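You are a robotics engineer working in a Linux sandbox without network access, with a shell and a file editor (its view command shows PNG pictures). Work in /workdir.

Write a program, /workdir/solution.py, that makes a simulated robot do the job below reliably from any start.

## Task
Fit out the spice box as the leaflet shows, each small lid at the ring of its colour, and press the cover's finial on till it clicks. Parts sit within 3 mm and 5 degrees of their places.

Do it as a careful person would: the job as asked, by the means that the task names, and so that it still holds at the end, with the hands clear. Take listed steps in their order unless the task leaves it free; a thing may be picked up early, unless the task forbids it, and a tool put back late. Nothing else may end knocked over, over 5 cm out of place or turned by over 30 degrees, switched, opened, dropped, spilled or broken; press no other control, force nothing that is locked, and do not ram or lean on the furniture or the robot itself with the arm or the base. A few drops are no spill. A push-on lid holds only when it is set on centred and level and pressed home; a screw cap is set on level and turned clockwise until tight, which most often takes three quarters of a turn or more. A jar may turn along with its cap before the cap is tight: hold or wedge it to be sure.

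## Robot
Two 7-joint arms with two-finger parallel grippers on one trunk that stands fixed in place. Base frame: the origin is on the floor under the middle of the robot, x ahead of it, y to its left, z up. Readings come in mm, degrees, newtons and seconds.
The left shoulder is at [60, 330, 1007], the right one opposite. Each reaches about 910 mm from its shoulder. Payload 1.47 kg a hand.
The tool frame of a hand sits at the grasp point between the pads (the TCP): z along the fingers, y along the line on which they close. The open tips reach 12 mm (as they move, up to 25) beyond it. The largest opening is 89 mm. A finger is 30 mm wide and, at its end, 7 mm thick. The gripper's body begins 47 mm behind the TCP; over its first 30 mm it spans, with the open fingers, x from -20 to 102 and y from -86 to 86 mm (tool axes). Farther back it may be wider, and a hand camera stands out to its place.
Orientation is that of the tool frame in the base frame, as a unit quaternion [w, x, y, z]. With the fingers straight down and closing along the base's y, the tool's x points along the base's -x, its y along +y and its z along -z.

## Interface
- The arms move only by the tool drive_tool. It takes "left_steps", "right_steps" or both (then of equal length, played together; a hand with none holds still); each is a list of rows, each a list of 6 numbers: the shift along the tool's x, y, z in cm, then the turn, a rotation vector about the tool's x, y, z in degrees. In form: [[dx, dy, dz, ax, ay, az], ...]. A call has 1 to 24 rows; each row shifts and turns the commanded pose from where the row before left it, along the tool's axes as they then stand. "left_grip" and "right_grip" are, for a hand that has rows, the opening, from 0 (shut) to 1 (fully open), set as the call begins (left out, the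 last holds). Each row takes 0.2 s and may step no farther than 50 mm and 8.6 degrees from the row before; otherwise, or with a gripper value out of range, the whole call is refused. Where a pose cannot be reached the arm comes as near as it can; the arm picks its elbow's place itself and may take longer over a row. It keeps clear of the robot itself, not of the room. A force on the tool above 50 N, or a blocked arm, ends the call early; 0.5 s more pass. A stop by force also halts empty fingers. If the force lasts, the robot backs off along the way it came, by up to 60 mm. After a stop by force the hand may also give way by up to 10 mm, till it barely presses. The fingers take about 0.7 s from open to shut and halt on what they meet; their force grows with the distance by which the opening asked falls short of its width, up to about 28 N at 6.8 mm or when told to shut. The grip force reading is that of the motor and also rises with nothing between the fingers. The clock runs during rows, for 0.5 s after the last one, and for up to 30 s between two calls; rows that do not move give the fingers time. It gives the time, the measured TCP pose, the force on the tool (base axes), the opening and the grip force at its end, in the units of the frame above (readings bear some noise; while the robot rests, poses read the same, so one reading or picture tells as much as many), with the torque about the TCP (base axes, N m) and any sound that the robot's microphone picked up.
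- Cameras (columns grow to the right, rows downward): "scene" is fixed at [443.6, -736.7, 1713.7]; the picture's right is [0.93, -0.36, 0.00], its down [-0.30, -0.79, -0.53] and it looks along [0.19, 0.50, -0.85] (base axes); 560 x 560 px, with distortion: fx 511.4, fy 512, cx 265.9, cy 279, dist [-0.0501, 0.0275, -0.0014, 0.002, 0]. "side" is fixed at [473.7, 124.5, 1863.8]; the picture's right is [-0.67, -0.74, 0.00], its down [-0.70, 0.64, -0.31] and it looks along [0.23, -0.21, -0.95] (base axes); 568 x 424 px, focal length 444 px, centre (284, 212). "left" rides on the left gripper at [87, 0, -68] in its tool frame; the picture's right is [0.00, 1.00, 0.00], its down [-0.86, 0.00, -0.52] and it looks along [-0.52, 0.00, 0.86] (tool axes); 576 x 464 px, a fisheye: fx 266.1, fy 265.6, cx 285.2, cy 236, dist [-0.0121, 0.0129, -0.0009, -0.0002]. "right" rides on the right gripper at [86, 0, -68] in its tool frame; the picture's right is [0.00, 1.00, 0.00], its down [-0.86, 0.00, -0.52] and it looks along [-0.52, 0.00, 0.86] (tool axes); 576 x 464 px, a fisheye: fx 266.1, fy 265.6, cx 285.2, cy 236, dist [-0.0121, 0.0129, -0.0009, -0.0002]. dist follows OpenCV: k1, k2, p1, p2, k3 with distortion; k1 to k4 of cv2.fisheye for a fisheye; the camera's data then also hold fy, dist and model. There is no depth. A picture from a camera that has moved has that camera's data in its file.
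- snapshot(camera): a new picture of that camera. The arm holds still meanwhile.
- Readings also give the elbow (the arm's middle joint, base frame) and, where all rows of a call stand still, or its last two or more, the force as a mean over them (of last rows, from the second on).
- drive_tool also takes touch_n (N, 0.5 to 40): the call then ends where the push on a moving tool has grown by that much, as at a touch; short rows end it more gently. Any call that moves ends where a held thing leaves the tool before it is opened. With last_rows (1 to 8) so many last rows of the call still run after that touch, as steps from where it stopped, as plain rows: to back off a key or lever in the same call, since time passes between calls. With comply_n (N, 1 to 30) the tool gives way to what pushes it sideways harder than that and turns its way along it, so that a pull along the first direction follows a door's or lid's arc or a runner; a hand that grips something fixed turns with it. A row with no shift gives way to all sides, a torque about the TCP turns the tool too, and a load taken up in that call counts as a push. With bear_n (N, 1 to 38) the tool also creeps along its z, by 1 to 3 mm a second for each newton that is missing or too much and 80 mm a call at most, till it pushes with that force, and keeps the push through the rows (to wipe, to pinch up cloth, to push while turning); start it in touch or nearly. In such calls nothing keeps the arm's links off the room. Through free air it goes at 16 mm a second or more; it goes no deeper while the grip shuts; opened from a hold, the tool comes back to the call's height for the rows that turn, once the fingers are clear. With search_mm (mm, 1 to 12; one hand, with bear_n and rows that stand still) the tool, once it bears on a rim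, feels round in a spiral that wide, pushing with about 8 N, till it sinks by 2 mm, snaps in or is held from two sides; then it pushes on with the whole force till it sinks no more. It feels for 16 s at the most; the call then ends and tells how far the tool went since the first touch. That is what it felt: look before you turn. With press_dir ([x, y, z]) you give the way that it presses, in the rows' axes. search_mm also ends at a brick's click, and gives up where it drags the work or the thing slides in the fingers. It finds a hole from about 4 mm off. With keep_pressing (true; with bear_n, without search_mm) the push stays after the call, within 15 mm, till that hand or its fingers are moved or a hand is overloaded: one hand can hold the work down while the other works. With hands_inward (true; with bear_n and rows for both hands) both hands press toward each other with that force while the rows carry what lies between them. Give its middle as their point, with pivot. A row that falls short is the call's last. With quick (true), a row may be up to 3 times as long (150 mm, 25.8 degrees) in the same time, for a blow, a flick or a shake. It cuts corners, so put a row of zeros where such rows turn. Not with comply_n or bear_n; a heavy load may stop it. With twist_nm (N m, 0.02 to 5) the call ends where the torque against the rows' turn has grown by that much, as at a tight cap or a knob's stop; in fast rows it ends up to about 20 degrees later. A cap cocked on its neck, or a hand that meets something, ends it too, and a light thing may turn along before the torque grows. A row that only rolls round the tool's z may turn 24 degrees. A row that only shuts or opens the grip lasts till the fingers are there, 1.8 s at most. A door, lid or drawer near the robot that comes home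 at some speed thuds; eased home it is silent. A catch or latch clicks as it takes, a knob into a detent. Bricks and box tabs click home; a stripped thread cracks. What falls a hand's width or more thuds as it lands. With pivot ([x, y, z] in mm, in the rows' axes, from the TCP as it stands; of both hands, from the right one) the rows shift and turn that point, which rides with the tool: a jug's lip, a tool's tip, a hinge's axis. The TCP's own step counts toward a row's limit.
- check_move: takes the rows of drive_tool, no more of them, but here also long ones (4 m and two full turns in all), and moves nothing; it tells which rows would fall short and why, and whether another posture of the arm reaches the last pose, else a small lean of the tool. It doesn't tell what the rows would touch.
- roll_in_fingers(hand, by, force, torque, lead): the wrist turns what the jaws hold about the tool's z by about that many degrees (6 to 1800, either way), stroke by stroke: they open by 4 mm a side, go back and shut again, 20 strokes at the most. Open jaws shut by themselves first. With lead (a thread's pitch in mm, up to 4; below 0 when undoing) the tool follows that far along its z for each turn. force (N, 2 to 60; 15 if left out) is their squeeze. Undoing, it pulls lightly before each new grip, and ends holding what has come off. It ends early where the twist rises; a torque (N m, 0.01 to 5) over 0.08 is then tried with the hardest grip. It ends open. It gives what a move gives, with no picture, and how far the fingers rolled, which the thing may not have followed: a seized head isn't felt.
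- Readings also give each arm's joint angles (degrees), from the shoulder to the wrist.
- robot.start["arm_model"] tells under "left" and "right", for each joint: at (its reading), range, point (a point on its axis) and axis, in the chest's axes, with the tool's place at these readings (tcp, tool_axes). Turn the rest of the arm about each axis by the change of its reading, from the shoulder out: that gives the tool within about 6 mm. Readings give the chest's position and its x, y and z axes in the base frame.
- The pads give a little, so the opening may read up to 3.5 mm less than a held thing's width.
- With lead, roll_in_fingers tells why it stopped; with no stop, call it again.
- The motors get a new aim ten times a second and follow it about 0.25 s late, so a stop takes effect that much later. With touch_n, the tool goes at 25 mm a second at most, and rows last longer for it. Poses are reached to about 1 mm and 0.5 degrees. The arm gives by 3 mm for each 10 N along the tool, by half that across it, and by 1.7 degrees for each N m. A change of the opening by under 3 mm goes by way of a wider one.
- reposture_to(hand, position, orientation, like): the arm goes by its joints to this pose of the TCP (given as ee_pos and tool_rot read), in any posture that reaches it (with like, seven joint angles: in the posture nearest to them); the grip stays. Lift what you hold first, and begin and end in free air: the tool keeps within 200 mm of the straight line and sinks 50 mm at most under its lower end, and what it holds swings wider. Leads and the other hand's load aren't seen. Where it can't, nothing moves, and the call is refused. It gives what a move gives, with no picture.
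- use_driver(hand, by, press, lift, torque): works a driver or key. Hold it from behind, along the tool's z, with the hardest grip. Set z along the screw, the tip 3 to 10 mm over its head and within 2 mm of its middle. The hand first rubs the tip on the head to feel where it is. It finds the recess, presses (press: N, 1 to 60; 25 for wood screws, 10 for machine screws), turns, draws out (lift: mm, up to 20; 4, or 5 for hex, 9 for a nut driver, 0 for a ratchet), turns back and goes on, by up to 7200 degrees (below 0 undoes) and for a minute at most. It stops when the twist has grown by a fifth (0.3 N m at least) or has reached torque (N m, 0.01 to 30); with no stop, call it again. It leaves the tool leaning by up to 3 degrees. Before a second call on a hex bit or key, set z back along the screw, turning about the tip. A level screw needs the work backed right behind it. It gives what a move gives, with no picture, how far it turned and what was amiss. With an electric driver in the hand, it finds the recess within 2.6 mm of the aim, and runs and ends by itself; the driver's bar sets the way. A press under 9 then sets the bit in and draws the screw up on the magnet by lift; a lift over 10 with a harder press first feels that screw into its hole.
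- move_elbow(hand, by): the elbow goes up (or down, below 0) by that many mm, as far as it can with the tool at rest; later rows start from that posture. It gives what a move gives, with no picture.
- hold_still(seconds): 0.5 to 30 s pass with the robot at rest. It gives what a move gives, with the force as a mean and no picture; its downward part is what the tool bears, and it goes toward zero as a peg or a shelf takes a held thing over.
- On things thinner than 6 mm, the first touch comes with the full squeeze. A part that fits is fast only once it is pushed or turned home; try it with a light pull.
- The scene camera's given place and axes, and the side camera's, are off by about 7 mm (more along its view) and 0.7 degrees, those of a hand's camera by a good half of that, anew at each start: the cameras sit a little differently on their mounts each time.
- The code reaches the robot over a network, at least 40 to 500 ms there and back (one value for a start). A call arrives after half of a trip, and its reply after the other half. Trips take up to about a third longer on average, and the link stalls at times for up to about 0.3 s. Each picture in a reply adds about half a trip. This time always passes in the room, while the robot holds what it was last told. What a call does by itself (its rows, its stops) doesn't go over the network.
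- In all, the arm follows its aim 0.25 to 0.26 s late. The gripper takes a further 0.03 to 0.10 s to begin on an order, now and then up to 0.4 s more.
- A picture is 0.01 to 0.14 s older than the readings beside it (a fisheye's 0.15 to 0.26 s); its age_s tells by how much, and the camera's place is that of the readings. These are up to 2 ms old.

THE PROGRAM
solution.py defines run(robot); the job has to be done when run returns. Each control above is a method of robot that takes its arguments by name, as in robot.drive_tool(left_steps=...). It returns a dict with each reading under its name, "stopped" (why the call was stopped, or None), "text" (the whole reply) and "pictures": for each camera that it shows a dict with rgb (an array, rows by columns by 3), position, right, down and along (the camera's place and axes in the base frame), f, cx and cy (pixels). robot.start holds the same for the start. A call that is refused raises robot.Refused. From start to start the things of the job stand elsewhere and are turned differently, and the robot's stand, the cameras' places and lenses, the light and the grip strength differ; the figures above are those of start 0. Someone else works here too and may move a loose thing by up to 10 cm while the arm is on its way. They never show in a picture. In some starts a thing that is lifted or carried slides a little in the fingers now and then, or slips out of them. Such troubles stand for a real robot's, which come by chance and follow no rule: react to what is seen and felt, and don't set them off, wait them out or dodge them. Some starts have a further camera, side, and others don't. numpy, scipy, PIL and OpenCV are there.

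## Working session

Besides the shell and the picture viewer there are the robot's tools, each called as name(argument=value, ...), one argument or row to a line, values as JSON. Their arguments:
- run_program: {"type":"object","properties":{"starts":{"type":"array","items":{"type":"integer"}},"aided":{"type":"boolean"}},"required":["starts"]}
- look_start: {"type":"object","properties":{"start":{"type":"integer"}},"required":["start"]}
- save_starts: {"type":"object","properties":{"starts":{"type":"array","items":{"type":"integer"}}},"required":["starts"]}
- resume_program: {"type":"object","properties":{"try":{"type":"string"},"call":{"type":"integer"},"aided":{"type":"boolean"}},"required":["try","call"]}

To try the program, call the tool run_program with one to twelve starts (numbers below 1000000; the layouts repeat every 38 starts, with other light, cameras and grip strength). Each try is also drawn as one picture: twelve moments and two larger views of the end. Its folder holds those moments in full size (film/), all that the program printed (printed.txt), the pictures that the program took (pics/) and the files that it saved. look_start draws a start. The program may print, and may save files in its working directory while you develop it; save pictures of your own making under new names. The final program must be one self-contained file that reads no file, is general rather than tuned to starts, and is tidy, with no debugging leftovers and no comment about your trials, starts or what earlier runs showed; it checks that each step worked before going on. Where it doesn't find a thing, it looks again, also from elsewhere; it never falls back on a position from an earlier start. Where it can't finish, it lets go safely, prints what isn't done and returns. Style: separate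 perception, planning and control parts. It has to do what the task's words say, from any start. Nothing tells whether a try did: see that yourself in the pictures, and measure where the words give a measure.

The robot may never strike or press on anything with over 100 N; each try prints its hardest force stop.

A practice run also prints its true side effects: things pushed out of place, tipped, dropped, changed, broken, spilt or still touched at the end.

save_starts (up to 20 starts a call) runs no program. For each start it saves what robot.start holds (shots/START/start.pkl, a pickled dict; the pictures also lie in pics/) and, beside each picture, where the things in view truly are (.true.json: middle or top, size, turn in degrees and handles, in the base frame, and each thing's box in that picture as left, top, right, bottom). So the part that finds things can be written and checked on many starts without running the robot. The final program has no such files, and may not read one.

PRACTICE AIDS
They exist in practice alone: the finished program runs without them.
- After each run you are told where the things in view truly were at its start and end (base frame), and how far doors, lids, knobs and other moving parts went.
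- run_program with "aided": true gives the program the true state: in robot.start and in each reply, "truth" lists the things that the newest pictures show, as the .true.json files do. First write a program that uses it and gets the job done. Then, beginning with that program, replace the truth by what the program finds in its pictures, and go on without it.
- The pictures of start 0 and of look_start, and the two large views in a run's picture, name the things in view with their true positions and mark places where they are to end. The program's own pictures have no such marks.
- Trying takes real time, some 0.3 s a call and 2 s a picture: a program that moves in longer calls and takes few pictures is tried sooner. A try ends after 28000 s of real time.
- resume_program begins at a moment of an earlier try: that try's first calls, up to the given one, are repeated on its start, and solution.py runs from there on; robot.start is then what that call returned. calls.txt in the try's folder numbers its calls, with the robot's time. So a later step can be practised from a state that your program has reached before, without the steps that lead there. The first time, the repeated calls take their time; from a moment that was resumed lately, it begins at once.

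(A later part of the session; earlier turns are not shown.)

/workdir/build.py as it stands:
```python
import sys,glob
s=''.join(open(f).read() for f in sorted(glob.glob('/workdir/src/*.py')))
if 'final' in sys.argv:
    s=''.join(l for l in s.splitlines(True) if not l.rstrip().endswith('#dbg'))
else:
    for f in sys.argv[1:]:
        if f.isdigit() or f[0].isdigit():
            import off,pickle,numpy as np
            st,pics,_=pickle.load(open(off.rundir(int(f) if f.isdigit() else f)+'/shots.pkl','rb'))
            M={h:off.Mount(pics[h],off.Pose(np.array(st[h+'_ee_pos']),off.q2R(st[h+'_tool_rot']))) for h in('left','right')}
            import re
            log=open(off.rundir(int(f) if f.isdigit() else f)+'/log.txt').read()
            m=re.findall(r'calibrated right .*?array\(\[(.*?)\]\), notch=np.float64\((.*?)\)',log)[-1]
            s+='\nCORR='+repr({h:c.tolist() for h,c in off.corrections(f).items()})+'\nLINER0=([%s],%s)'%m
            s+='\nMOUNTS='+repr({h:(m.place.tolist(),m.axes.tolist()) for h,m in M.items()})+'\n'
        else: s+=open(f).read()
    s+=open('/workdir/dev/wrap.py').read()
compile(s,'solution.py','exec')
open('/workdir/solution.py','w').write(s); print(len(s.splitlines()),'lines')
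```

```bash
cd /workdir && sed -n 520,570p src/e_job.py && cat src/d_control.py && cat src/c_planning.py
```

```text
        if min(boss.score, again.score) < 0.5 or apart(boss.middle, again.middle) > 1.8:
            raise Trouble("the cover is not seated")
        return boss.middle

    def press_finial(self):
        arm, scene = self.right, self.scene
        scene.box = self.level(self.locate_boss(), BOX_HEIGHT)
        finial, seat = self.find(FINIAL), self.level(scene.box, FINIAL.seat)
        self.bring_near(finial)
        self.pick(arm, finial, seat)
        pose = self.pose_for(arm, seat, [])
        self.carry(arm, backed(raised(pose, 22), 50))
        boss = find_circle(arm.look(), seat, COVER.mark, 8)
        trace("boss", boss)  #dbg
        if boss.score < 0.55:
            raise Trouble("the cover's pin is not where it was")
        pose = Pose(boss.middle - pose.axes @ self.hold.offset, pose.axes)
        arm.move(raised(pose, 22), raised(pose, 13), pace=CARRYING)
        arm.heard, start, weight = "", 13.0, arm.weigh()
        for nudge, force in zip(NUDGES, (12, 16, 16, 16, 16, 20)):
            goal = Pose(pose.place + at_height(nudge, 0), pose.axes)
            arm.steady(raised(goal, start))
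            lifts_cover = start < 13 and arm.weigh() > weight + 1.8
            gap = arm.lower(raised(goal, -14), force, 3) - 14
            trace("finial gap", gap, arm.heard, weight, lifts_cover)  #dbg
            if lifts_cover or "snap" in arm.heard or "click" in arm.heard:
                arm.release(FINIAL.opening)
                self.look_at(arm, seat, 270, 10)  #dbg
                self.look_at(arm, seat, 220, 160, 0, 0, 65)  #dbg
                return
            start = max(gap, 0.0) + 4.0
        raise Trouble("the finial does not click")


def run(robot):
    job = Job(robot)
    steps = {"liner": job.fit_liner, "cups": lambda: job.fill_holes(CUP), "lids": lambda: job.fill_holes(LID),
             "cover": lambda: job.persist(job.seat_cover), "finial": lambda: job.persist(job.press_finial)}
    try:
        for name in list(steps):
            steps[name]()
            del steps[name]
    except Trouble as trouble:
        print(f"Not done: {', '.join(steps)}; {trouble}.")
    for arm in (job.right, job.left):
        with contextlib.suppress(Trouble):
            job.park(arm)


# ======================================================================================
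# Control
# ======================================================================================

STILL = [0.0] * 6
ELBOW_UP = [0, -10, 0, 135, 0, 10, 0]
FAST, CARRYING = 45.0, 25.0                            # mm a row


class Trouble(Exception):
    """A step did not work; the message tells what is amiss."""


class Slipped(Trouble):
    """The part is no longer between the fingers."""

    def __init__(self, place):
        super().__init__("a part has slipped out of the fingers")
        self.place = place


class Arm:
    """One arm with its gripper and its camera. Both arms share the newest readings."""

    def __init__(self, robot, side, readings):
        self.robot, self.side, self.readings = robot, side, readings
        self.shoulder = np.array(readings["chest position"]) + SHOULDERS[side] @ np.array(readings["chest axes"])
        self.mount = Mount(readings["pictures"][side], self.pose)
        self.load = None                               # the width of what the fingers should hold
        self.heard = ""                                # the sounds during its moves

    @property
    def pose(self):
        quaternion = np.roll(self.readings[f"{self.side}_tool_rot"], -1)
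        return Pose(np.array(self.readings[f"{self.side}_ee_pos"], float), Rotation.from_quat(quaternion).as_matrix())

    @property
    def opening(self):
        return self.readings[f"{self.side}_opening"]

    @property
    def pace(self):
        return CARRYING if self.load else FAST

    def _call(self, control, **arguments):
        try:
            reply = control(**arguments)
        except self.robot.Refused as refusal:
            raise Trouble(f"the {self.side} arm refuses a move: {refusal}") from refusal
        self.readings.update(reply)
        self.heard += str(reply.get("heard") or "")
        if self.load and (self.opening < self.load - 5 or "left the tool" in (reply["stopped"] or "")):
            self.load = None
            raise Slipped(self.pose.place)

    def _drive(self, rows, **options):
        """Plays the rows; returns why they were stopped, or None."""
        for first in range(0, len(rows), 24):
            self._call(self.robot.drive_tool, **{f"{self.side}_steps": rows[first:first + 24]}, **options)
            if self.readings["stopped"]:
                return self.readings["stopped"]
        return None

    def reaches(self, *way, pace=FAST, opening=None, rest=1, **options):
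        """Goes straight through the poses; tells whether it got to the last."""
        if opening is not None:
            options[f"{self.side}_grip"] = opening / FULL_OPENING
        stopped = self._drive(rows_along(self.pose, way, pace) + [STILL] * rest, **options)
        return not stopped and np.linalg.norm(self.pose.place - way[-1].place) < 10

    def move(self, *way, **options):
        if not self.reaches(*way, **options):
            raise Trouble(f"the {self.side} arm can't get to {way[-1].place.round()}")

    def travel(self, goal, height, opening=None):
        """Goes to the pose by way of the height and comes to rest there; unwinds the wrist if need be."""
        arrived = self.reaches(*way_over(self.pose, goal, height), pace=self.pace, opening=opening, rest=2)
        if not arrived or (self.is_twisted and not self.load):
            self.swing_to(goal, height, opening)

    def swing_to(self, goal, height, opening=None):
        """Goes to the pose by way of the height, and takes a fresh posture well above that."""
        here, there = (Pose(at_height(end.place - 70 * heading(azimuth_of(end.place - self.shoulder)),
                                      max(end.place[2], height + 90)), end.axes) for end in (self.pose, goal))
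        self.reaches(Pose(at_height(self.pose.place, max(self.pose.place[2], height)), here.axes), here,
                     pace=self.pace, opening=opening)
        self.turn_over(there)
        self.move(*way_over(self.pose, goal, height), pace=self.pace, rest=2)

    def steady(self, goal):
        """Trims the pose by the readings; the joints' friction leaves it a little off."""
        for _ in range(4):
            miss = goal.place - self.pose.place
            if np.hypot(*miss[:2]) < 0.5 and abs(miss[2]) < 2.0:
                return
            share = 1.0 if np.linalg.norm(miss) > 2.0 else 0.5
            self.move(Pose(self.pose.place + share * miss, goal.axes), pace=10)
        if apart(goal.place, self.pose.place) > 2.5:
            raise Trouble(f"the {self.side} arm falls short of {goal.place.round()}")

    def lower(self, goal, force, pace=5.0):
        """Goes down till the pose or a touch; returns how far above the pose it ended."""
        if self.reaches(goal, pace=pace, touch_n=force) and self.pose.place[2] > goal.place[2] + 2:
            self.reaches(goal, pace=pace, touch_n=force)
        return self.pose.place[2] - goal.place[2]

    def pinch(self, width):
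        """Shuts the fingers; tells whether something about that wide is between them."""
        self._drive([STILL], **{f"{self.side}_grip": 0.0})
        self.load = self.opening if abs(self.opening - width) < 4.5 else None
        return self.load is not None

    def release(self, opening):
        self.load = None
        self._drive([STILL], **{f"{self.side}_grip": opening / FULL_OPENING})

    def let_go(self, bench):
        """Lowers what the fingers hold onto whatever is beneath, and opens them."""
        self.lower(Pose(at_height(self.pose.place, bench), self.pose.axes), 3)
        self.release(min(self.opening + 18, FULL_OPENING))

    def turn_over(self, pose):
        """Brings the hand to a pose in free air by way of the joints, with the elbow up."""
        quaternion = np.roll(Rotation.from_matrix(pose.axes).as_quat(), 1)
        self._call(self.robot.reposture_to, hand=self.side, position=pose.place.tolist(),
                   orientation=quaternion.tolist(), like=ELBOW_UP)

    def weigh(self):
        """The weight that the tool bears."""
        self._call(self.robot.hold_still, seconds=2.0)
        trace({k: v for k, v in self.readings.items() if "force" in k})  #dbg
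        return -self.readings[f"{self.side}_force"][2]

    @property
    def is_twisted(self):
        """Whether the forearm has rolled so far that the arm loses reach."""
        return abs(self.readings[f"{self.side}_joint angles"][4]) > 65

    def look(self):
        picture = self.robot.snapshot(camera=self.side)["pictures"][self.side]
        return View(picture, self.mount, self.pose.place, self.opening)


# ======================================================================================
# Planning
# ======================================================================================

WRIST_BLOCKS = (((20, 102), (-45, 45), (-100, -47)), ((-50, 50), (-50, 50), (-HAND_LENGTH, -77)))
PAD_SPOTS = ((0, 12), (0, 5), (-10, 5), (10, 5))       # across a finger and back from its tip, the surest first
SETTING_TILTS = (-30, 58)                              # the leans of the hand that keep it off the bench

# A pinch on a fallen part: what it costs, the tool's pose and the part's width.
Pinch = namedtuple("Pinch", "cost pose width")


def hand_axes(azimuth, tilt):
    """Fingers down and leaning toward the azimuth, closing level, with the camera on top."""
    ahead, angle = heading(azimuth), np.radians(tilt)
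    x, z = np.cos(angle) * ahead + np.sin(angle) * UP, np.sin(angle) * ahead - np.cos(angle) * UP
    return np.column_stack([x, np.cross(z, x), z])


def pinch_pose(corner, azimuth, tilt, width):
    """The pose at which the lower corners of the fingers flank a point."""
    axes = hand_axes(azimuth, tilt)
    return Pose(corner - axes @ (-FINGER_HALF_WIDTH, 0.0, tip_reach(width)), axes)


def spare_reach(shoulder, pose):
    """How much farther the arm could stretch at this pose."""
    wrist = pose.place - HAND_LENGTH * pose.axes[:, 2] - shoulder
    along = wrist @ pose.axes[:, 2]
    return ARM_LENGTH - np.hypot(along, np.linalg.norm(wrist - along * pose.axes[:, 2]) - WRIST_OFFSET)


def viewing_pose(shoulder, camera, eye, swing=0.0, tilt=35.0):
    """The pose that brings the camera to the eye point, or as near as the arm reaches with ease."""
    outward = azimuth_of(eye - shoulder)
    axes = hand_axes(outward + swing, tilt)
    poses = (Pose(eye - axes @ camera - back * heading(outward), axes) for back in range(0, 600, 5))
    return next(pose for pose in poses if spare_reach(shoulder, pose) > 20)


@functools.cache
def hand_points(opening):
    """Points all over the hand, in the tool frame."""
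    return np.vstack([np.stack(np.meshgrid(*(np.linspace(*span, 5) for span in block)), -1).reshape(-1, 3)
                      for block in hand_blocks(opening) + WRIST_BLOCKS])


def hand_at(pose, opening):
    return hand_points(opening) @ pose.axes.T + pose.place


def clearance(pose, opening, obstacles):
    """The least gap between the hand and the obstacles."""
    return gaps(hand_at(pose, opening), obstacles).min()


def pose_cost(shoulder, pose, opening, obstacles):
    """What speaks against a pose: a stretched arm, and little room for the hand."""
    reach = spare_reach(shoulder, pose)
    if reach < 3:
        return np.inf
    gap = clearance(pose, opening, obstacles)
    return max(0, 30 - reach) / 2 + max(0, 6 - gap) + 20 * max(0, 1.5 - gap)


def best_pinch(shoulder, corner, tilt, width, opening, obstacles):
    """The pinch that best keeps clear of the obstacles and of a stretched arm."""
    outward = azimuth_of(corner - shoulder)
    poses = {swing: pinch_pose(corner, outward + swing, tilt, width) for swing in range(-60, 61, 10)}
    return poses[min(poses, key=lambda swing: abs(swing) / 10 + pose_cost(shoulder, poses[swing], opening, obstacles))]


def best_tilt(shoulder, kind, corners):
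    """The lean of the hand, the same at all these pinch points, that leaves the arm some reach; or None."""
    for tilt, least in ((38, 25), (42, 20), (46, 15), (50, 6)):
        poses = (pinch_pose(corner, azimuth_of(corner - shoulder), tilt, kind.width) for corner in corners)
        if all(spare_reach(shoulder, pose) > least for pose in poses):
            return tilt
    return None


def liner_pinch(shoulder, liner, seat):
    """The tool's pose in the liner's frame that serves both where it lies and at its seat, or None.

    The fingers go into two holes with one between them: a narrower pinch wedges itself out."""
    holes = hole_offsets(0.0)[:7]
    middles = (np.roll(holes, 1, axis=0) + np.roll(holes, -1, axis=0)) / 2
    for tilt, least in ((42, 20), (46, 12), (50, 2)):
        pinches = [pinch_pose(middle - SPAN_DEPTH * UP, azimuth_of(-middle), tilt, SPAN) for middle in 1.04 * middles]
        reaches = [min(spare_reach(shoulder, composed(frame, pinch)) for frame in (liner, seat)) for pinch in pinches]
        if max(reaches) > least:
            return pinches[int(np.argmax(reaches))]
    return None


def strain(shoulder, pose):
    """What a pose costs by being turned away from the hand's usual lean."""
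    usual = hand_axes(azimuth_of(pose.place - shoulder), 25)
    return (np.linalg.norm(turn_between(usual, pose.axes)) / 50) ** 2


def withdrawn(pose, way):
    return Pose(pose.place - way * pose.axes[:, 2], pose.axes)


def gap_to_part(kind, points):
    """The least gap between a part and points in its frame."""
    radius, height = np.hypot(points[:, 0], points[:, 1]), points[:, 2]
    return min(np.max([radius - max(r0, r1), height - max(h0, h1), min(h0, h1) - height], axis=0).min()
               for (r0, h0), (r1, h1) in zip(PROFILES[kind], PROFILES[kind][1:]))


def pinches_across(kind):
    """Pinches across the axis of an upright part, in its frame; the cost is that of setting it down so held."""
    for tilt, (along, width), (rank, (across, depth)) in itertools.product(
            range(-130, 151, 10), WAISTS[kind], enumerate(PAD_SPOTS)):
        axes = hand_axes(0, tilt)
        pose = Pose((kind.height / 2 + along) * UP - axes @ (across, 0, tip_reach(width) - depth), axes)
        points = hand_at(pose, width + 4)
        if gap_to_part(kind, points) > 1.5:
            setting = np.clip(tilt, *SETTING_TILTS)
            slant = hand_axes(0, setting) @ axes.T
            drop = -depth_below(kind, slant[:, 2]) - ((points - kind.height / 2 * UP) @ slant[2]).min()
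            yield Pinch(rank + abs(tilt - setting) / 4 + max(0, -setting) / 15 + max(0, drop + 2) / 2, pose, width)


def stray_pinch(shoulder, stray, obstacles, failed):
    """The best pinch on a fallen part that is unlike the poses that have failed."""
    best = Pinch(np.inf, None, 0.0)
    frames = [Pose(stray.pose.place, stray.pose.axes @ turned(spin * UP)) for spin in range(0, 360, 12)]
    for pinch, frame in itertools.product(sorted(pinches_across(stray.kind), key=lambda pinch: pinch.cost), frames):
        pose = composed(frame, pinch.pose)
        cost = pinch.cost + strain(shoulder, pose) + 8 * sum(
            apart(pose.place, other.place) < 25 and np.linalg.norm(turn_between(pose.axes, other.axes)) < 30
            for other in failed)
        if cost < best.cost and lean_of(pose) > 180 - SETTING_TILTS[1]:
            cost += max(pose_cost(shoulder, withdrawn(pose, way), pinch.width + 16, obstacles) for way in (0, 25, 50))
            best = min(best, Pinch(cost, pose, pinch.width), key=lambda pinch: pinch.cost)
    return best


def setting_pose(shoulder, stray, pinch, spot, obstacles):
    """The tool's pose that sets a pinched part on a spot, as near upright as may be; None without room."""
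    held = seen_from(pinch.pose, Pose(stray.middle, stray.pose.axes))
    tilt = np.clip(np.degrees(np.arctan2(held.axes[0, 2], -held.axes[2, 2])), *SETTING_TILTS)
    choices = []
    for azimuth in range(0, 360, 15):
        axes = hand_axes(azimuth, tilt)
        pose = Pose(spot + depth_below(stray.kind, axes @ held.axes[:, 2]) * UP - axes @ held.place, axes)
        choices.append((strain(shoulder, pose) + pose_cost(shoulder, pose, pinch.width + 20, obstacles), pose))
    cost, pose = min(choices, key=lambda choice: choice[0])
    return pose if cost < 5 else None


def hang(start, goal):
    """How far the hand gets below its TCP as it turns from one pose to another."""
    turn = turn_between(start.axes, goal.axes)
    return -min((hand_points(FULL_OPENING) @ (start.axes @ turned(share * turn))[2]).min() for share in np.linspace(0, 1, 9))


def way_over(start, goal, height):
    """Up, across and down, with the TCP no lower than the height on the way across."""
    ends = [Pose(at_height(end.place, max(end.place[2], height)), end.axes) for end in (start, goal)]
    return ends + [goal]


def rows_along(start, way, pace):
    """The rows of drive_tool for straight legs through the poses, with a short halt at each corner."""
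    rows = []
    for goal in way:
        shift, turn = goal.place - start.place, turn_between(start.axes, goal.axes)
        count = int(np.ceil(max(np.linalg.norm(shift) / pace, np.linalg.norm(turn) / 8.0) - 1e-6))
        if count and rows:
            rows.append(np.zeros(6))
        for k in range(count):
            rows.append(np.r_[(start.axes @ turned(turn * k / count)).T @ shift / 10, turn] / count)
        start = goal
    return [row.tolist() for row in rows]


def free_spot(near, radius, obstacles, usable):
    """The usable place nearest to the given one where a part has room all round, or None."""
    spots = grid_around(near, 300, 15).reshape(-1, 3)
    for spot in sorted(spots, key=lambda spot: apart(spot, near)):
        if all(apart(spot, top) > radius + other + 25 for top, other in obstacles) and usable(spot):
            return spot
    return None


def height_over(start, goal, radius, obstacles):
    """The top of the highest obstacle near the straight way of something that wide."""
    way = np.linspace(start[:2], goal[:2], 60)
    return max((top[2] for top, other in obstacles
                if np.linalg.norm(way - top[:2], axis=1).min() < radius + other + 15), default=-np.inf)


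def assign_lids(lids, holes):
    """The lid for each of the holes that one fits, so that the colours agree best."""
    mismatch = np.array([lid.mismatch[holes] for lid in lids]).reshape(len(lids), len(holes))
    return {holes[column]: lids[row] for row, column in zip(*linear_sum_assignment(np.minimum(mismatch, 0.6)))
            if mismatch[row, column] < min(0.55, lids[row].mismatch.min() + 0.15)}


class Scene:
    """What is known of the bench: its height, the box, what is fitted and what stands loose."""

    def __init__(self):
        self.bench = BENCH_HEIGHT
        self.box = None                                # the middle of its rim
        self.liner = None                              # once it is in the box
        self.fitted = [None] * 8                       # the kind of part on top at each hole
        self.plain = [False] * 8                       # whether that was last seen with nothing on it
        self.covered = False
        self.parts = []

    def level(self, place, height):
        return at_height(place, self.bench + height)

    def loose(self, kind):
        return [part for part in self.parts if part.kind is kind]

    def lacking(self, kind):
        """The holes that still lack a cup, or a lid."""
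        return [hole for hole, top in enumerate(self.fitted) if CONTENTS.index(top) < CONTENTS.index(kind)]

    def lids_at_hand(self):
        return assign_lids(self.loose(LID), self.lacking(LID))

    def missing_colours(self):
        return [hole for hole in self.lacking(LID) if hole not in self.lids_at_hand()]

    def is_short_of(self, kind):
        if kind is LID:
            return bool(self.missing_colours())
        return len(self.loose(kind)) < (len(self.lacking(CUP)) if kind is CUP else 1)

    def covers(self):
        """The underside's middle of the cover, if its place is known."""
        return [self.level(self.box, COVER.seat)] if self.covered else [part.place for part in self.loose(COVER)]

    def obstacles(self, without=None):
        """All that stands on the bench but for one loose part, or what is in one hole; the box is last."""
        things = [Obstacle(part.place + height * UP, radius) for part in self.parts if part is not without
                  for radius, height in (COVER_STEPS if part.kind is COVER else [(part.kind.radius, part.kind.height)])]
        for hole, kind in enumerate(self.fitted):
            if kind and hole != without and not self.covered:
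                things.append(Obstacle(self.level(self.liner.hole(hole), CUP.seat + CUP.height + 2 * (kind is LID)), 24.0))
                things += [Obstacle(self.level(self.liner.hole(hole), LID.seat + LID.height), 8.0)] * (kind is LID)
        things += [Obstacle(self.level(self.box, COVER.seat + height), radius) for radius, height in COVER_STEPS] * self.covered
        return things + [Obstacle(self.level(self.box, BOX_HEIGHT), BOX_RADIUS)]

    def top_near(self, place):
        """The height over the bench of the tallest thing round a place."""
        return height_over(place, place, 200, self.obstacles() + [Obstacle(self.level(place, 30), 0)]) - self.bench

    def taken(self):
        """Where the middle of a fallen part can't be."""
        places = [part.place for part in self.parts if part.kind is not COVER]
        places += [self.liner.hole(hole) for hole in range(8) if self.fitted[hole] and self.plain[hole] and not self.covered]
        return ([Obstacle(self.level(place, 200), 18.0) for place in places]
                + [Obstacle(place + height * UP, radius) for place in self.covers() for radius, height in ((100, 30), (20, 68))])
```

```bash
cd /workdir && cat src/b_perception.py
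```

```text
# ======================================================================================
# Perception
# ======================================================================================

Circle = namedtuple("Circle", "middle score")


def picture_axes(picture):
    left, _, right = np.linalg.svd(np.column_stack([picture[k] for k in ("right", "down", "along")]))
    return left @ right


class Mount:
    """Where a camera sits on its tool: as given, and the correction (shift, turn) found for it."""

    def __init__(self, picture, tool):
        self.axes = tool.axes.T @ picture_axes(picture)
        self.place = tool.axes.T @ (np.asarray(picture["position"], float) - tool.place)
        self.correction = np.zeros(6)


class View:
    """A picture of a hand's fisheye camera, with its geometry and a mask of the hand itself."""

    def __init__(self, picture, mount, tcp, opening):
        self.image = np.asarray(picture["rgb"], np.float32)
        self.focal = np.array([picture["f"], picture["fy"]])
        self.centre = np.array([picture["cx"], picture["cy"]])
        self.bend = np.asarray(picture["dist"], float)
        self.mount = mount
        self.tool = Pose(tcp, picture_axes(picture) @ mount.axes.T)
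        self.correct(mount.correction)
        self.clear = self._clear_of_hand(opening)

    def correct(self, correction):
        self.place = self.tool.place + self.tool.axes @ (self.mount.place + correction[:3])
        self.axes = self.tool.axes @ self.mount.axes @ turned(correction[3:6])

    def within(self, frame):
        """The same view with all places counted in another frame, whose x-y plane is then the level."""
        view = copy.copy(self)
        view.place, view.axes = seen_from(frame, Pose(self.place, self.axes))
        return view

    def _stretch(self, angle):
        square, k = angle * angle, self.bend
        return 1 + square * (k[0] + square * (k[1] + square * (k[2] + square * k[3])))

    def project(self, points):
        local = (points - self.place) @ self.axes
        aside = np.hypot(local[..., 0], local[..., 1]) + 1e-9
        angle = np.arctan2(aside, local[..., 2])
        return local[..., :2] * (angle * self._stretch(angle) / aside)[..., None] * self.focal + self.centre

    def on_level(self, pixels, height):
        """Where the rays of these pixels meet a level plane."""
        flat = (pixels - self.centre) / self.focal
        bent = np.linalg.norm(flat, axis=-1, keepdims=True) + 1e-12
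        angle = bent
        for _ in range(6):
            angle = bent / self._stretch(angle)
        rays = np.concatenate([flat * np.sin(angle) / bent, np.cos(angle)], -1) @ self.axes.T
        return self.place + rays * (height - self.place[2]) / rays[..., 2:]

    def sample(self, points):
        """The colours at a 2-D array of points, and which of the points the camera can see."""
        pixels = self.project(points).astype(np.float32)
        return (cv2.remap(self.image, pixels, None, cv2.INTER_CUBIC),
                cv2.remap(self.clear, pixels, None, cv2.INTER_NEAREST))

    def _clear_of_hand(self, opening):
        rows, columns = self.image.shape[:2]
        clear = np.zeros((rows, columns), np.uint8)
        cv2.circle(clear, tuple(int(c) for c in self.centre), columns // 2 - 4, 1, -1)
        for block in hand_blocks(opening):
            grid = np.stack(np.meshgrid(*(np.linspace(*span, 4) for span in block)), -1).reshape(-1, 3)
            pixels = self.project(self.tool.place + grid @ self.tool.axes.T)
            cv2.fillConvexPoly(clear, cv2.convexHull(pixels.round().astype(np.int32)), 0)
        return cv2.erode(clear, np.ones((7, 7), np.uint8), borderValue=0).astype(np.float32)


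def level_grid(xs, ys, height):
    return np.stack(np.broadcast_arrays(xs[:, None], ys[None, :], float(height)), -1)


def grid_around(middle, half, step):
    offsets = np.arange(-round(half / step), round(half / step) + 1) * step
    return level_grid(middle[0] + offsets, middle[1] + offsets, middle[2])


def correlate(field, kernel):
    return cv2.filter2D(field.astype(np.float32), -1, kernel.astype(np.float32), borderType=cv2.BORDER_CONSTANT)


def kernel_offsets(radius, step):
    offsets = np.arange(-int(radius / step) - 1, int(radius / step) + 2) * step
    return np.meshgrid(offsets, offsets, indexing="ij")


def ring_map(view, grid, radii):
    """For each grid point: how well edges run along circles round it (-1..1), and the share seen.

    Only the edges' direction counts, so bright steel that mirrors the bench is found as well."""
    step = grid[1, 0, 0] - grid[0, 0, 0]
    colours, seen = view.sample(grid)
    colours = cv2.GaussianBlur(colours, (0, 0), 0.6 / step)
    along_x, along_y = np.gradient(colours, step, axis=(0, 1))
    xx, yy, xy = (along_x ** 2).sum(-1), (along_y ** 2).sum(-1), (along_x * along_y).sum(-1)
    weight = seen / (xx + yy + 25.0)
    x, y = kernel_offsets(max(radii) + 2, step)
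    band = sum(np.exp(-0.5 * ((np.hypot(x, y) - radius) / 0.6) ** 2) for radius in radii)
    band /= band.sum()
    double = 2 * np.arctan2(y, x)
    total = correlate((xx - yy) * weight, band * np.cos(double)) + correlate(2 * xy * weight, band * np.sin(double))
    share = correlate(seen, band)
    return total / np.maximum(share, 0.5), share


def brassiness(colours):
    red, green, blue = np.moveaxis(colours, -1, 0)
    return (np.minimum(green, 2 * red - green) - blue) / (red + 15.0)


def brass_map(view, grid, radii):
    """For each grid point: how much brassier a disc is than its surroundings, and the share seen."""
    step, radius = grid[1, 0, 0] - grid[0, 0, 0], radii[0]
    colours, seen = view.sample(grid)
    brass = np.clip(brassiness(colours), 0.1, 0.6) * seen
    distance = np.hypot(*kernel_offsets(2 * radius, step))
    disc, border = distance < radius, (distance > 1.3 * radius) & (distance < 2 * radius)
    share = correlate(seen, disc / disc.sum())
    inside = correlate(brass, disc / disc.sum()) / np.maximum(share, 0.5)
    outside = correlate(brass, border) / np.maximum(correlate(seen, border), 1.0)
    return inside - outside, share


def refine_circle(view, middle, radii, free_height=False):
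    """Centres concentric level circles on the edges of the picture, to a fraction of a pixel."""
    middle, step = np.array(middle, float), 0.1
    spokes = heading(np.linspace(0, 360, int(np.clip(4 * max(radii), 72, 240)), endpoint=False))
    for span, stride in ((1.5, 0.3), (0.6, 0.1)):
        lengths = np.arange(min(radii) - 4.5, max(radii) + 4.5, step)
        colours, seen = view.sample(middle + spokes[:, None] * lengths[None, :, None])
        edge = np.linalg.norm(gaussian_filter1d(colours, 3.0, axis=1, order=1), axis=-1) * seen / step
        edge /= edge.max(1, keepdims=True) + 10.0
        shifts = np.arange(-span, span + 1e-6, stride)
        trials = np.stack(np.meshgrid(shifts, shifts, shifts if free_height else [0.0]), -1).reshape(-1, 3)
        outward = trials[:, :2] @ spokes[:, :2].T + trials[:, 2:]
        votes = sum(edge[np.arange(len(spokes)), np.rint((radius + outward - lengths[0]) / step).astype(int)]
                    for radius in radii).mean(1)
        weights = np.exp((votes - votes.max()) / (0.01 * votes.max() + 1e-9))
        shift_x, shift_y, growth = weights @ trials / weights.sum()
        middle += (shift_x, shift_y, 0.0)
        middle = view.place + (middle - view.place) * np.mean(radii) / (np.mean(radii) + growth)
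    return middle


def find_circle(view, guess, radii, reach, free_height=False):
    """The best level circle of these radii within reach of the guess."""
    step = 0.5 if max(radii) + reach < 60 else 1.0
    grid = grid_around(guess, reach + max(radii) + 4, step)
    score, _ = ring_map(view, grid, radii)
    score[np.linalg.norm(grid - guess, axis=-1) > reach] = -1.0
    best = np.unravel_index(score.argmax(), score.shape)
    return Circle(refine_circle(view, grid[best], radii, free_height), float(score[best]))


def paint_at(view, middle, inner, outer):
    """The colour of a painted band, from those of its pixels that have the least glare."""
    spokes = heading(np.arange(0, 360, 5.0))
    colours, seen = view.sample(middle + spokes[:, None] * np.linspace(inner, outer, 5)[None, :, None])
    colours = colours[seen > 0]
    if len(colours) < 30:
        return None
    return np.median(colours[colours.min(1) <= np.percentile(colours.min(1), 60)], axis=0)


def paint_traits(colours):
    """A colour's tint, or its lightness as far as it is grey; both depend little on the light."""
    colours = np.maximum(np.asarray(colours, float), 0.0)
    top, least = colours.max(-1, keepdims=True), colours.min(-1, keepdims=True)
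    vivid = np.minimum((top - least) / (top + 10.0) / 0.4, 1.0) ** 2
    tint = (colours - least) / (1.12 * top - least + 8.0)
    return np.concatenate([vivid * tint, (1 - vivid) * 0.4 * np.log((top + 10.0) / 115.0)], -1)


def paint_mismatch(colour):
    """How unlike each of COLOURS this colour is."""
    if colour is None:
        return np.ones(len(COLOURS))
    return np.array([np.linalg.norm(paint_traits(colour) - paint_traits(PAINT[name])) for name in COLOURS])


class Liner(namedtuple("Liner", "middle notch score")):
    """The liner lying level: the middle of its top and the direction of its notch."""

    @property
    def pose(self):
        return Pose(self.middle, turned(self.notch * UP))

    def hole(self, hole):
        return self.middle + hole_offsets(self.notch)[hole]


def hole_mark(kind):
    """The circles that show at a hole with this kind of part on top, and their height over the liner."""
    return (RING, 0.0) if kind is None else (kind.mark, kind.seat + kind.mark_height - LINER_TOP)


def match_holes(view, guess, reach, notches, fitted):
    """The place and turn of the liner at which the most of its holes' circles show."""
    edge, maps = int(LINER_RADIUS) + 5, {}
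    for kind in set(fitted):
        radii, height = hole_mark(kind)
        grid = grid_around(guess + height * UP, reach + edge, 1.0)
        maps[kind] = cv2.dilate(ring_map(view, grid, radii)[0], np.ones((3, 3), np.uint8))
    size, best = len(grid) - 2 * edge, Liner(guess, 0.0, -1.0)
    for notch in notches:
        corners = edge + np.rint(hole_offsets(notch)[:, :2]).astype(int)
        total = np.mean([maps[kind][i:i + size, j:j + size] for kind, (i, j) in zip(fitted, corners)], axis=0)
        i, j = np.unravel_index(total.argmax(), total.shape)
        if total[i, j] > best.score:
            best = Liner(at_height(grid[i + edge, j + edge], guess[2]), notch, float(total[i, j]))
    return best


def find_liner(view, guess, reach):
    """The liner with empty holes: the middle of its top, and the direction of its notch."""
    best = match_holes(view, guess, reach, np.arange(0, 360 / 7, 1.5), [None] * 8)
    paints = [paint_mismatch(paint_at(view, find_circle(view, hole, RING, 4).middle, RING[0] + 1.2, RING[1] - 1.2))
              for hole in best.middle + hole_offsets(best.notch)[:7]]
    first = min(range(7), key=lambda start: sum(paints[(start + k) % 7][k] for k in range(7)))
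    return best._replace(notch=wrapped(best.notch + first * 360 / 7))


def circle_at_hole(view, liner, hole, kind, reach=3.0):
    radii, height = hole_mark(kind)
    return find_circle(view, liner.hole(hole) + height * UP, radii, reach)


def follow_liner(view, liner, fitted, reach):
    """The liner in the box, from what stands in its holes; None if too little of that shows."""
    turns = np.arange(-24, 25, 1.5) if reach > 20 else np.arange(-4.5, 5, 1.5)
    rough = match_holes(view, liner.middle, reach, liner.notch + turns, fitted)
    circles = [circle_at_hole(view, rough, hole, kind) for hole, kind in enumerate(fitted)]
    good = [hole for hole, circle in enumerate(circles) if circle.score > 0.5]
    if len(good) < (4 if reach > 20 else 3):
        return None
    seen = np.array([circles[hole].middle[:2] for hole in good])
    fit = least_squares(lambda x: (x[:2] + hole_offsets(x[2])[good, :2] - seen).ravel(),
                        np.r_[rough.middle[:2], rough.notch], loss="soft_l1", f_scale=0.5).x
    return Liner(at_height(fit, liner.middle[2]), fit[2], rough.score)


def ring_pixels(view, liner, reach=5):
    """The index and the pixel of the middle of each ring that shows well."""
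    rings = [find_circle(view, hole, RING, reach, True) for hole in liner.middle + hole_offsets(liner.notch)]
    good = [k for k, ring in enumerate(rings) if ring.score > 0.5]
    return good, view.project(np.array([rings[k].middle for k in good]).reshape(-1, 3))


def calibrate(views, liners):
    """Finds the camera's correction from several views of the liner at rest.

    Returns it with the liner's pose and the worst view's mean miss in pixels."""
    sightings = [ring_pixels(view, liner) for view, liner in zip(views, liners)]

    def misses(unknowns):
        holes = unknowns[6:9] + hole_offsets(unknowns[9])
        for view in views:
            view.correct(unknowns[:6])
        return [view.project(holes[good]) - pixels for view, (good, pixels) in zip(views, sightings)]

    def residuals(unknowns):
        return np.r_[np.concatenate(misses(unknowns)).ravel(), unknowns[:3] / 20, unknowns[3:6] / 2]

    start = np.r_[views[0].mount.correction, liners[0].middle, liners[0].notch]
    fit = least_squares(residuals, start, loss="soft_l1", f_scale=0.5).x
    worst = max(np.median(np.linalg.norm(miss, axis=1)) if len(miss) > 2 else np.inf for miss in misses(fit))
    return fit[:6], Liner(fit[6:9], fit[9], liners[0].score), worst


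def liner_pose(view, pose):
    """The liner's full pose (x toward the notch) from a rough one; None if too few of its rings show."""
    for reach in (9, 4):
        local = view.within(pose)
        good, pixels = ring_pixels(local, Liner(np.zeros(3), 0.0, 0.0), reach)
        if len(good) < 4:
            return None
        holes = hole_offsets(0.0)[good]
        fit = least_squares(lambda x: (local.project(x[:3] + holes @ turned(x[3:]).T) - pixels).ravel(),
                            np.zeros(6), loss="soft_l1", f_scale=0.3)
        pose = composed(pose, Pose(fit.x[:3], turned(fit.x[3:])))
    trace("liner_pose", len(good), np.median(np.abs(fit.fun)), pose.place, lean_of(pose))  #dbg
    return pose if np.median(np.abs(fit.fun)) < 0.8 else None


def rim_line(view, rim):
    """The share of a cup's rim, with its middle at this place, that shows as a bright line."""
    radii = np.array([19.5, 20.3, 21.6, 22.4, 23.7, 24.5])
    colours, seen = view.sample(rim + heading(np.arange(0, 360, 5.0))[:, None] * radii[None, :, None])
    inside, on, outside = colours[seen.all(1)].reshape(-1, 3, 6).mean(2).T + 10.0
    return np.sum(on > 1.05 * np.maximum(inside, outside)) / max(len(on), 36)


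def hole_merits(view, liner, hole):
    """How well a hole shows each of CONTENTS, the lid being of its ring's colour; None if it is hidden."""
    middle = liner.hole(hole)
    if view.sample(middle + 20 * UP + CUP.radius * heading(np.arange(0, 360, 10.0))[:, None])[1].mean() < 0.75:
        return None
    ring, cup, lid = circles = [circle_at_hole(view, liner, hole, kind, 1.5) for kind in CONTENTS]
    mismatch = paint_mismatch(paint_at(view, lid.middle + UP, *LID_PAINT))
    return (np.array([circle.score - 0.1 * max(apart(circle.middle, middle) - 1.0, 0) for circle in circles])
            + (-0.2, 0.3 * (rim_line(view, cup.middle) - 0.4), mismatch.min() - mismatch[hole]
               - max(mismatch[hole] - 0.4, 0)))


def hole_content(views, liner, hole):
    """What a hole most likely shows, how well, and by how much better than anything else."""
    merits = [merit for merit in (hole_merits(view, liner, hole) for view in views) if merit is not None]
    merits = np.mean(merits or [np.zeros(len(CONTENTS))], axis=0)
    second, best = np.argsort(merits)[-2:]
    trace("hole", hole, len(views), merits)  #dbg
    return CONTENTS[best], merits[best], merits[best] - merits[second]


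def find_key(view, box):
    """The direction of the brass key inside the box whose rim's middle is given, or None."""
    depth, across, height = np.meshgrid(np.linspace(0.05, 0.85, 5), np.linspace(-1, 1, 9), (0.5, 0.75, 1.0))
    outward = (KEY_BASE + depth * (KEY_APEX - KEY_BASE)).ravel()
    aside = (across * (1 - depth) * KEY_WIDTH / 2).ravel()
    angles = np.arange(-180, 180, 0.2)
    points = (box + heading(angles)[:, None] * outward[:, None] + heading(angles + 90)[:, None] * aside[:, None]
              + UP * (height.ravel() * KEY_HEIGHT - BOX_HEIGHT)[:, None])
    colours, seen = view.sample(points)
    brass = np.clip(brassiness(colours), 0.0, 0.45).mean(1)
    flank = 50
    contrast = brass - np.maximum(np.roll(brass, flank), np.roll(brass, -flank))
    contrast[maximum_filter(1 - seen.min(1), 2 * flank + 1, mode="wrap") > 0] = 0.0
    best = int(contrast.argmax())
    if contrast[best] < 0.08:
        return None
    near = np.arange(-flank, flank + 1)
    weights = np.maximum(brass[(best + near) % len(angles)] - (brass[best] - 0.6 * contrast[best]), 0.0)
    return float(angles[best] + 0.2 * weights @ near / weights.sum())


def survey_map(views, height, radii, measure):
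    """Joins the views' score maps on one level. A circle at another height doesn't add up."""
    xs, ys = (np.arange(*span, 1.0) for span in WORK_AREA)
    total, weights, count = (np.zeros((len(xs), len(ys)), np.float32) for _ in range(3))
    for view in views:
        near = np.abs(ys - view.place[1]) < 300 + max(radii)
        grid = level_grid(xs, ys[near], height)
        score, share = measure(view, grid, radii)
        seen = share > 0.6
        weight = seen * (300.0 / np.linalg.norm(grid - view.place, axis=-1)) ** 2
        total[:, near] += weight * cv2.dilate(score, np.ones((3, 3), np.uint8))
        weights[:, near] += weight
        count[:, near] += seen
    score = total / (weights + 1e-6) * np.where(count > 1, 1.0, 0.7)
    peaks = np.argwhere((score == maximum_filter(score, 31)) & (score > 0.05))
    return sorted((Circle(np.array([xs[i], ys[j], height]), float(score[i, j])) for i, j in peaks),
                  key=lambda circle: -circle.score)


@dataclass(eq=False)
class Part:
    """A loose part: the middle of its underside and, for a lid, how unlike each colour it is."""
    kind: Kind
    place: np.ndarray
    mismatch: np.ndarray = None


def lid_mismatch(views, place):
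    """How unlike each of COLOURS the lid at this place is, by the views that see it best."""
    disc = place + (LID.mark_height + 1) * UP
    paints = [paint_at(view, disc, *LID_PAINT) for view in sorted(views, key=lambda view: apart(view.place, disc))]
    return np.mean([paint_mismatch(paint) for paint in paints if paint is not None][:3] or [paint_mismatch(None)], axis=0)


def find_parts(views, bench, box):
    """The loose parts that stand upright on the bench, the surest first."""
    parts = []

    def add(kind, circle):
        place = at_height(circle.middle, bench)
        if (apart(place, box) > BOX_RADIUS + kind.radius - 15
                and all(apart(place, part.place) > part.kind.radius + kind.radius - 12 for part in parts)):
            parts.append(Part(kind, place, lid_mismatch(views, place) if kind is LID else None))
            trace("part", kind.name, place[:2], circle.score, "" if kind is not LID else (COLOURS[parts[-1].mismatch.argmin()], np.sort(parts[-1].mismatch)[:2]))  #dbg
            return True
        return False

    small = [(kind, circle) for kind in (CUP, LID)
             for circle in survey_map(views, bench + kind.mark_height, kind.mark, ring_map) if circle.score > 0.52]
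    for kind, circle in sorted(small, key=lambda found: -found[1].score):
        add(kind, circle)
    any(add(COVER, circle) for circle in survey_map(views, bench + 10, (104.5,), ring_map) if circle.score > 0.25)
    any(add(FINIAL, circle) for circle in survey_map(views, bench + FINIAL.mark_height, FINIAL.mark, brass_map) if circle.score > 0.12)
    return parts
```

```bash
cd /workdir && cat src/b_strays.py; cat lg.sh tr.sh ed.py; ls runs dev
```

```text
# ---- parts that have fallen, and may lie any way up

KNOB, COLOUR_WEIGHT = 6.0, 0.25                       # how far above a part's middle its colour is read; what that counts


class Stray(namedtuple("Stray", "kind middle up merit")):
    """A part in any pose: its middle and the direction of its axis."""

    @property
    def pose(self):
        """The frame at the middle of its underside, with z along its axis."""
        first = unit(np.cross(self.up, (0.01, 1.0, 0.02)))
        return Pose(self.middle - self.kind.height / 2 * self.up,
                    np.column_stack([first, np.cross(self.up, first), self.up]))


def directions(count):
    """Unit vectors spread evenly over a sphere, from the top down."""
    height = 1 - (2 * np.arange(count) + 1) / count
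    return heading(np.arange(count) * 137.5) * np.sqrt(1 - height ** 2)[:, None] + height[:, None] * UP


def outline(profile, elevation, count=64):
    """Points on the edges that a turned part shows, with the edges' directions; x is toward the eye."""
    profile, eye = np.array(profile, float), turned((0, -elevation, 0))[:, 0]
    slopes, edges = unit(np.diff(profile, axis=0)), []
    for k, (radius, height) in enumerate(profile[1:-1]):
        spokes = heading(np.linspace(0, 360, int(6.3 * radius), endpoint=False))
        first, second = ((slope[1] * spokes - slope[0] * UP) @ eye > 0 for slope in slopes[k:k + 2])
        shown = (first != second) | (first & (slopes[k] @ slopes[k + 1] < 0.3))
        edges.append(np.hstack([radius * spokes + height * UP, np.cross(UP, spokes)])[shown])
    for start, end, slope in zip(profile, profile[1:], slopes):
        if abs(slope[0] * eye[2]) < abs(slope[1] * eye[0]):
            angle = np.degrees(np.arccos(slope[0] * eye[2] / (slope[1] * eye[0])))
            for spoke in heading(np.array([angle, -angle])):
                line = np.linspace(start, end, int(np.linalg.norm(end - start)) + 1) @ (spoke, UP)
                edges.append(np.hstack([line, np.tile(slope @ (spoke, UP), (len(line), 1))]))
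    edges = np.vstack(edges)
    section = cv2.fillPoly(np.zeros((800, 800), np.uint8), [np.rint(4 * (profile + (0, 65))).astype(np.int32)], 1)
    rays = 4 * (edges[:, None, :3] + np.arange(1.0, 60.0, 0.5)[:, None] * eye + 65 * UP)
    hidden = cv2.erode(section, None)[rays[..., 2].astype(int), np.hypot(rays[..., 0], rays[..., 1]).astype(int)]
    edges = edges[~hidden.any(1)]
    length = np.cumsum(np.linalg.norm(np.cross(edges[:, 3:], eye), axis=1))
    return edges[np.searchsorted(length, (np.arange(count) + 0.5) / count * length[-1])]


@functools.cache
def outlines(kind):
    return np.array([outline(PROFILES[kind], elevation) for elevation in range(-90, 91, 3)])


def edges_shown(kind, ups, eyes):
    """A part's outline, from its middle, and the outline's directions, for each axis and line of sight."""
    rise = (eyes * ups).sum(-1, keepdims=True)
    toward = unit(eyes - rise * ups + 1e-6)
    frames = np.stack([toward, np.cross(ups, toward), ups], 1)
    table = outlines(kind)[np.rint(np.degrees(np.arcsin(0.9999 * rise[:, 0])) / 3).astype(int) + 30]
    return (table[..., :3] - kind.height / 2 * UP) @ frames, table[..., 3:] @ frames


def likeness(image, kind, colours):
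    """How much each pixel looks like the part's knob: brass, or painted in one of these colours."""
    if kind is LID:
        traits = paint_traits(cv2.GaussianBlur(image, (0, 0), 1.0))
        mismatch = np.min([np.linalg.norm(traits - paint_traits(PAINT[COLOURS[k]]), axis=-1) for k in colours], axis=0)
        return np.clip(1.5 - 4 * mismatch, 0, 1)
    return np.clip(4 * brassiness(image) - 1, 0, 1) * (kind is not CUP)


class Cues:
    """What a view shows of a part: its colour, and edges as complex numbers with twice their angle."""

    def __init__(self, view, kind, colours, blur):
        down, right = np.gradient(cv2.GaussianBlur(view.image, (0, 0), 0.7), axis=(0, 1))
        edges = ((down - 1j * right) ** 2).sum(-1)
        edges *= view.clear / (cv2.dilate(np.abs(edges), None) + 3 * np.median(np.abs(edges)[view.clear > 0]))
        edges = gaussian_filter(edges, blur) * (1 + blur / 2)
        self.view, self.edges = view, (edges / np.maximum(np.abs(edges), 1.0)).astype(np.complex64)
        self.colour = gaussian_filter(likeness(view.image, kind, colours), 4.0) ** 2 * view.clear

    def pixels(self, points):
        return (self.view.project(points) @ (1, 1j)).astype(np.complex64)

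    def index(self, pixels):
        return tuple(np.clip(np.rint(part).astype(int), 0, size - 1)
                     for part, size in zip((pixels.imag, pixels.real), self.edges.shape))


def agreement(edges, steps):
    """How well edges run along these steps in the picture (-1..1)."""
    return (edges.conj() * steps / (steps.conj() + 1e-9)).real


def rough_poses(cues, kind, low, high, step=3.0):
    """Rows of score, middle and axis: the poses within a block at which a part's outline shows best."""
    margin = int(np.hypot(kind.radius, kind.height / 2) / step) + 1
    spans = (np.arange(first - margin * step, last + margin * step, step) for first, last in zip(low, high))
    grid = np.stack(np.meshgrid(*spans, indexing="ij"), -1)
    runs = directions(80)[:40]
    volumes, seen = np.zeros((len(runs) + 1, *grid.shape[:3]), np.float32), 0.0
    for cue in cues:
        pixels = cue.pixels(grid)
        index, steps = cue.index(pixels), np.gradient(pixels)
        edges = cue.edges[index]
        for volume, run in zip(volumes, runs.tolist()):
            volume += agreement(edges, run[0] * steps[0] + run[1] * steps[1] + run[2] * steps[2])
        volumes[-1] += cue.colour[index]
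        seen += cue.view.clear[index]
    volumes /= np.maximum(seen, 0.6 * len(cues))
    middles = grid[margin:-margin, margin:-margin, margin:-margin]

    def shifted(volume, point):
        corner = margin + np.rint(point / step).astype(int)
        return volume[tuple(slice(first, first + size) for first, size in zip(corner, middles.shape))]

    ups, poses = directions(360), []
    eye = unit(np.mean([cue.view.place for cue in cues], axis=0) - (low + high) / 2)
    for up, points, along in zip(ups, *edges_shown(kind, ups, eye)):
        score = sum(shifted(volumes[k], point) for k, point in zip(np.abs(along @ runs.T).argmax(1), points))
        score = score / len(points) + COLOUR_WEIGHT * shifted(volumes[-1], KNOB * up)
        peaks = np.nonzero((score == maximum_filter(score, 5)) & (score > 0.1))
        poses.append(np.column_stack([score[peaks], middles[peaks], np.tile(up, (len(peaks[0]), 1))]))
    return np.vstack(poses)


def pose_scores(cues, kind, middles, ups):
    """How well the views show a part at each of these poses."""
    total, seen = 0.0, 0.0
    for cue in cues:
        points, along = edges_shown(kind, ups, unit(cue.view.place - middles))
        pixels = cue.pixels(middles[:, None] + points)
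        index = cue.index(pixels)
        total += agreement(cue.edges[index], cue.pixels(middles[:, None] + points + along) - pixels).mean(1)
        total += COLOUR_WEIGHT * cue.colour[cue.index(cue.pixels(middles + KNOB * ups))]
        seen += cue.view.clear[index].mean(1)
    return total / np.maximum(seen, 0.6 * len(cues))


def distinct(poses, count):
    """The best few of the scored poses that are not much alike."""
    poses, kept = poses[np.argsort(-poses[:, 0])], []
    while len(poses) and len(kept) < count:
        kept.append(poses[0])
        poses = poses[np.linalg.norm((poses[:, 1:] - poses[0, 1:]) * (1, 1, 1, 20, 20, 20), axis=1) > 9]
    return np.array(kept).reshape(-1, 7)


def blemish(view, face):
    """How far the disc with its middle at this place is from being plain steel; None if it is hidden."""
    colours, seen = view.sample(face + heading(np.arange(0, 360, 15.0))[:, None] * np.linspace(2, 17, 6)[None, :, None])
    if seen.mean() < 0.7:
        return None
    colours = colours[seen > 0] + 10.0
    usual = np.median(colours, axis=0)
    return np.abs(colours - usual).mean() / usual.mean() + max(np.ptp(usual) / usual.max() - 0.45, 0)


def face_merit(views, stray, colours):
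    """What a part's faces add to the merit of a pose: a cup's bright rim; a lid's paint or its plain underside."""
    kind = stray.kind
    tops, bottoms = ([view for view in (view.within(stray._replace(up=up).pose) for view in views)
                      if unit(view.place - kind.mark_height * UP)[2] > 0.3] for up in (stray.up, -stray.up))
    merits = []
    if kind is CUP:
        merits += [min(0.5 * rim_line(view, CUP.height * UP) - 0.15, 0.2) for view in tops]
        merits += [0.08 - rim_line(view, CUP.height * UP) for view in bottoms]
    if kind is LID:
        paints = (paint_at(view, (LID.mark_height + 1) * UP, *LID_PAINT) for view in tops)
        merits += [0.2 - paint_mismatch(paint)[colours].min() for paint in paints if paint is not None]
        blemishes = (blemish(view, LID.height * UP) for view in bottoms)
        merits += [0.25 - 2 * amount for amount in blemishes if amount is not None]
    return np.median(merits) if merits else 0.0


def find_strays(views, kind, colours, low, high, taken):
    """The likeliest poses of a fallen part, well apart, in a block on the bench but outside the taken places."""
    random, spreads = np.random.default_rng(0), np.array([0, 1, 1, 1, 0.05, 0.05, 0.05])

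    def sunk(poses):
        return np.maximum(low[2] - 2 + depth_below(kind, poses[:, 4:]) - poses[:, 3], 0)

    def possible(poses):
        return poses[(gaps(poses[:, 1:4], taken) > 0) & (sunk(poses) < 3)]

    poses = rough_poses([Cues(view, kind, colours, 1.8) for view in views], kind, low + 10 * UP, high)
    for blur, spread, count, rounds in ((1.8, 1.8, 1200, 12), (1.2, 1.2, 400, 25), (0.8, 0.7, 150, 40), (0.5, 0.4, 80, 50)):
        cues, poses = [Cues(view, kind, colours, blur) for view in views], distinct(possible(poses), count)
        poses[:, 0] = -np.inf
        for k in range(rounds):
            sizes = random.uniform(0.2, 1, (len(poses), 1)) * spread * min(k, 1)
            trials = poses + random.normal(size=poses.shape) * sizes * spreads
            trials[:, 4:] = unit(trials[:, 4:])
            trials[:, 0] = pose_scores(cues, kind, trials[:, 1:4], trials[:, 4:]) - 0.1 * sunk(trials)
            poses = np.where(trials[:, :1] > poses[:, :1], trials, poses)
    strays = [Stray(kind, pose[1:4], pose[4:], pose[0]) for pose in distinct(possible(poses), 50)]
    strays = sorted((stray._replace(merit=stray.merit + face_merit(views, stray, colours)) for stray in strays),
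                    key=lambda stray: -stray.merit)
    trace("strays", kind.name, *[(round(s.merit, 2), s.middle.round(), round(lean_of(s.pose)), round(azimuth_of(s.up))) for s in strays[:4]])  #dbg
    return [stray for k, stray in enumerate(strays) if all(apart(stray.middle, other.middle) > 25 for other in strays[:k])]
#!/bin/bash
# lg.sh dir from to
awk -v a=$2 -v b=$3 '{ if ($1 ~ /^[0-9]+$/) n=$1; if (n>=a && n<=b) print }' runs/$1/log.txt | grep -v ' snap ' | sed 's/  */ /g; s/n\[[^]]*\]\[[^]]*\] //; s/, / /g; s/np.float64//g; s/array//g; s/\(\.[0-9][0-9]\)[0-9]*/\1/g' | cut -c1-${4:-190}
#!/bin/bash
# tr.sh dir pattern
awk '{ if ($1 ~ /^[0-9]+$/) n=$1; else print n, $0 }' runs/$1/log.txt | grep -E "${2:-.}" | sed 's/  */ /g; s/np.float64//g; s/array//g; s/\(\.[0-9][0-9]\)[0-9]*/\1/g; s/Liner(middle=(//; s/Circle(middle=(//; s/[(),]//g; s/ # / /; s/\[ /[/g; s/ \]/]/g' | cut -c1-${3:-200}
def edit(path, pairs):
    s=open(path).read()
    for a,b in pairs:
        if isinstance(a,tuple):
            i=s.index(a[0]); j=s.index(a[1],i) if a[1] else len(s); s=s[:i]+b+s[j:]
        else:
            assert s.count(a)==1,(path,a,s.count(a)); s=s.replace(a,b)
    open(path,'w').write(s)
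dev:
base.py
e1.py
e2.py
e3.py
wrap.py
x1.py
x2.py
x3.py
x4.py
x5.py
x6.py
x6a.py
x6b.py
x7.py

runs:
003_start0
004_start0
005_start0
005_start7
006_start0
007_start0
008_start0
009_start7
010_start0
010_start28
010_start32
011_start32
012_start32
013_start32
014_start32
015_start32
016_start32
017_start32
018_start32
019_start1
019_start2
019_start28
019_start3
019_start4
019_start5
020_start1
021_start1
022_start1
023_start1
```

```bash
cd /workdir && python3 build.py && nproc
```

```text
1807 lines
2
```

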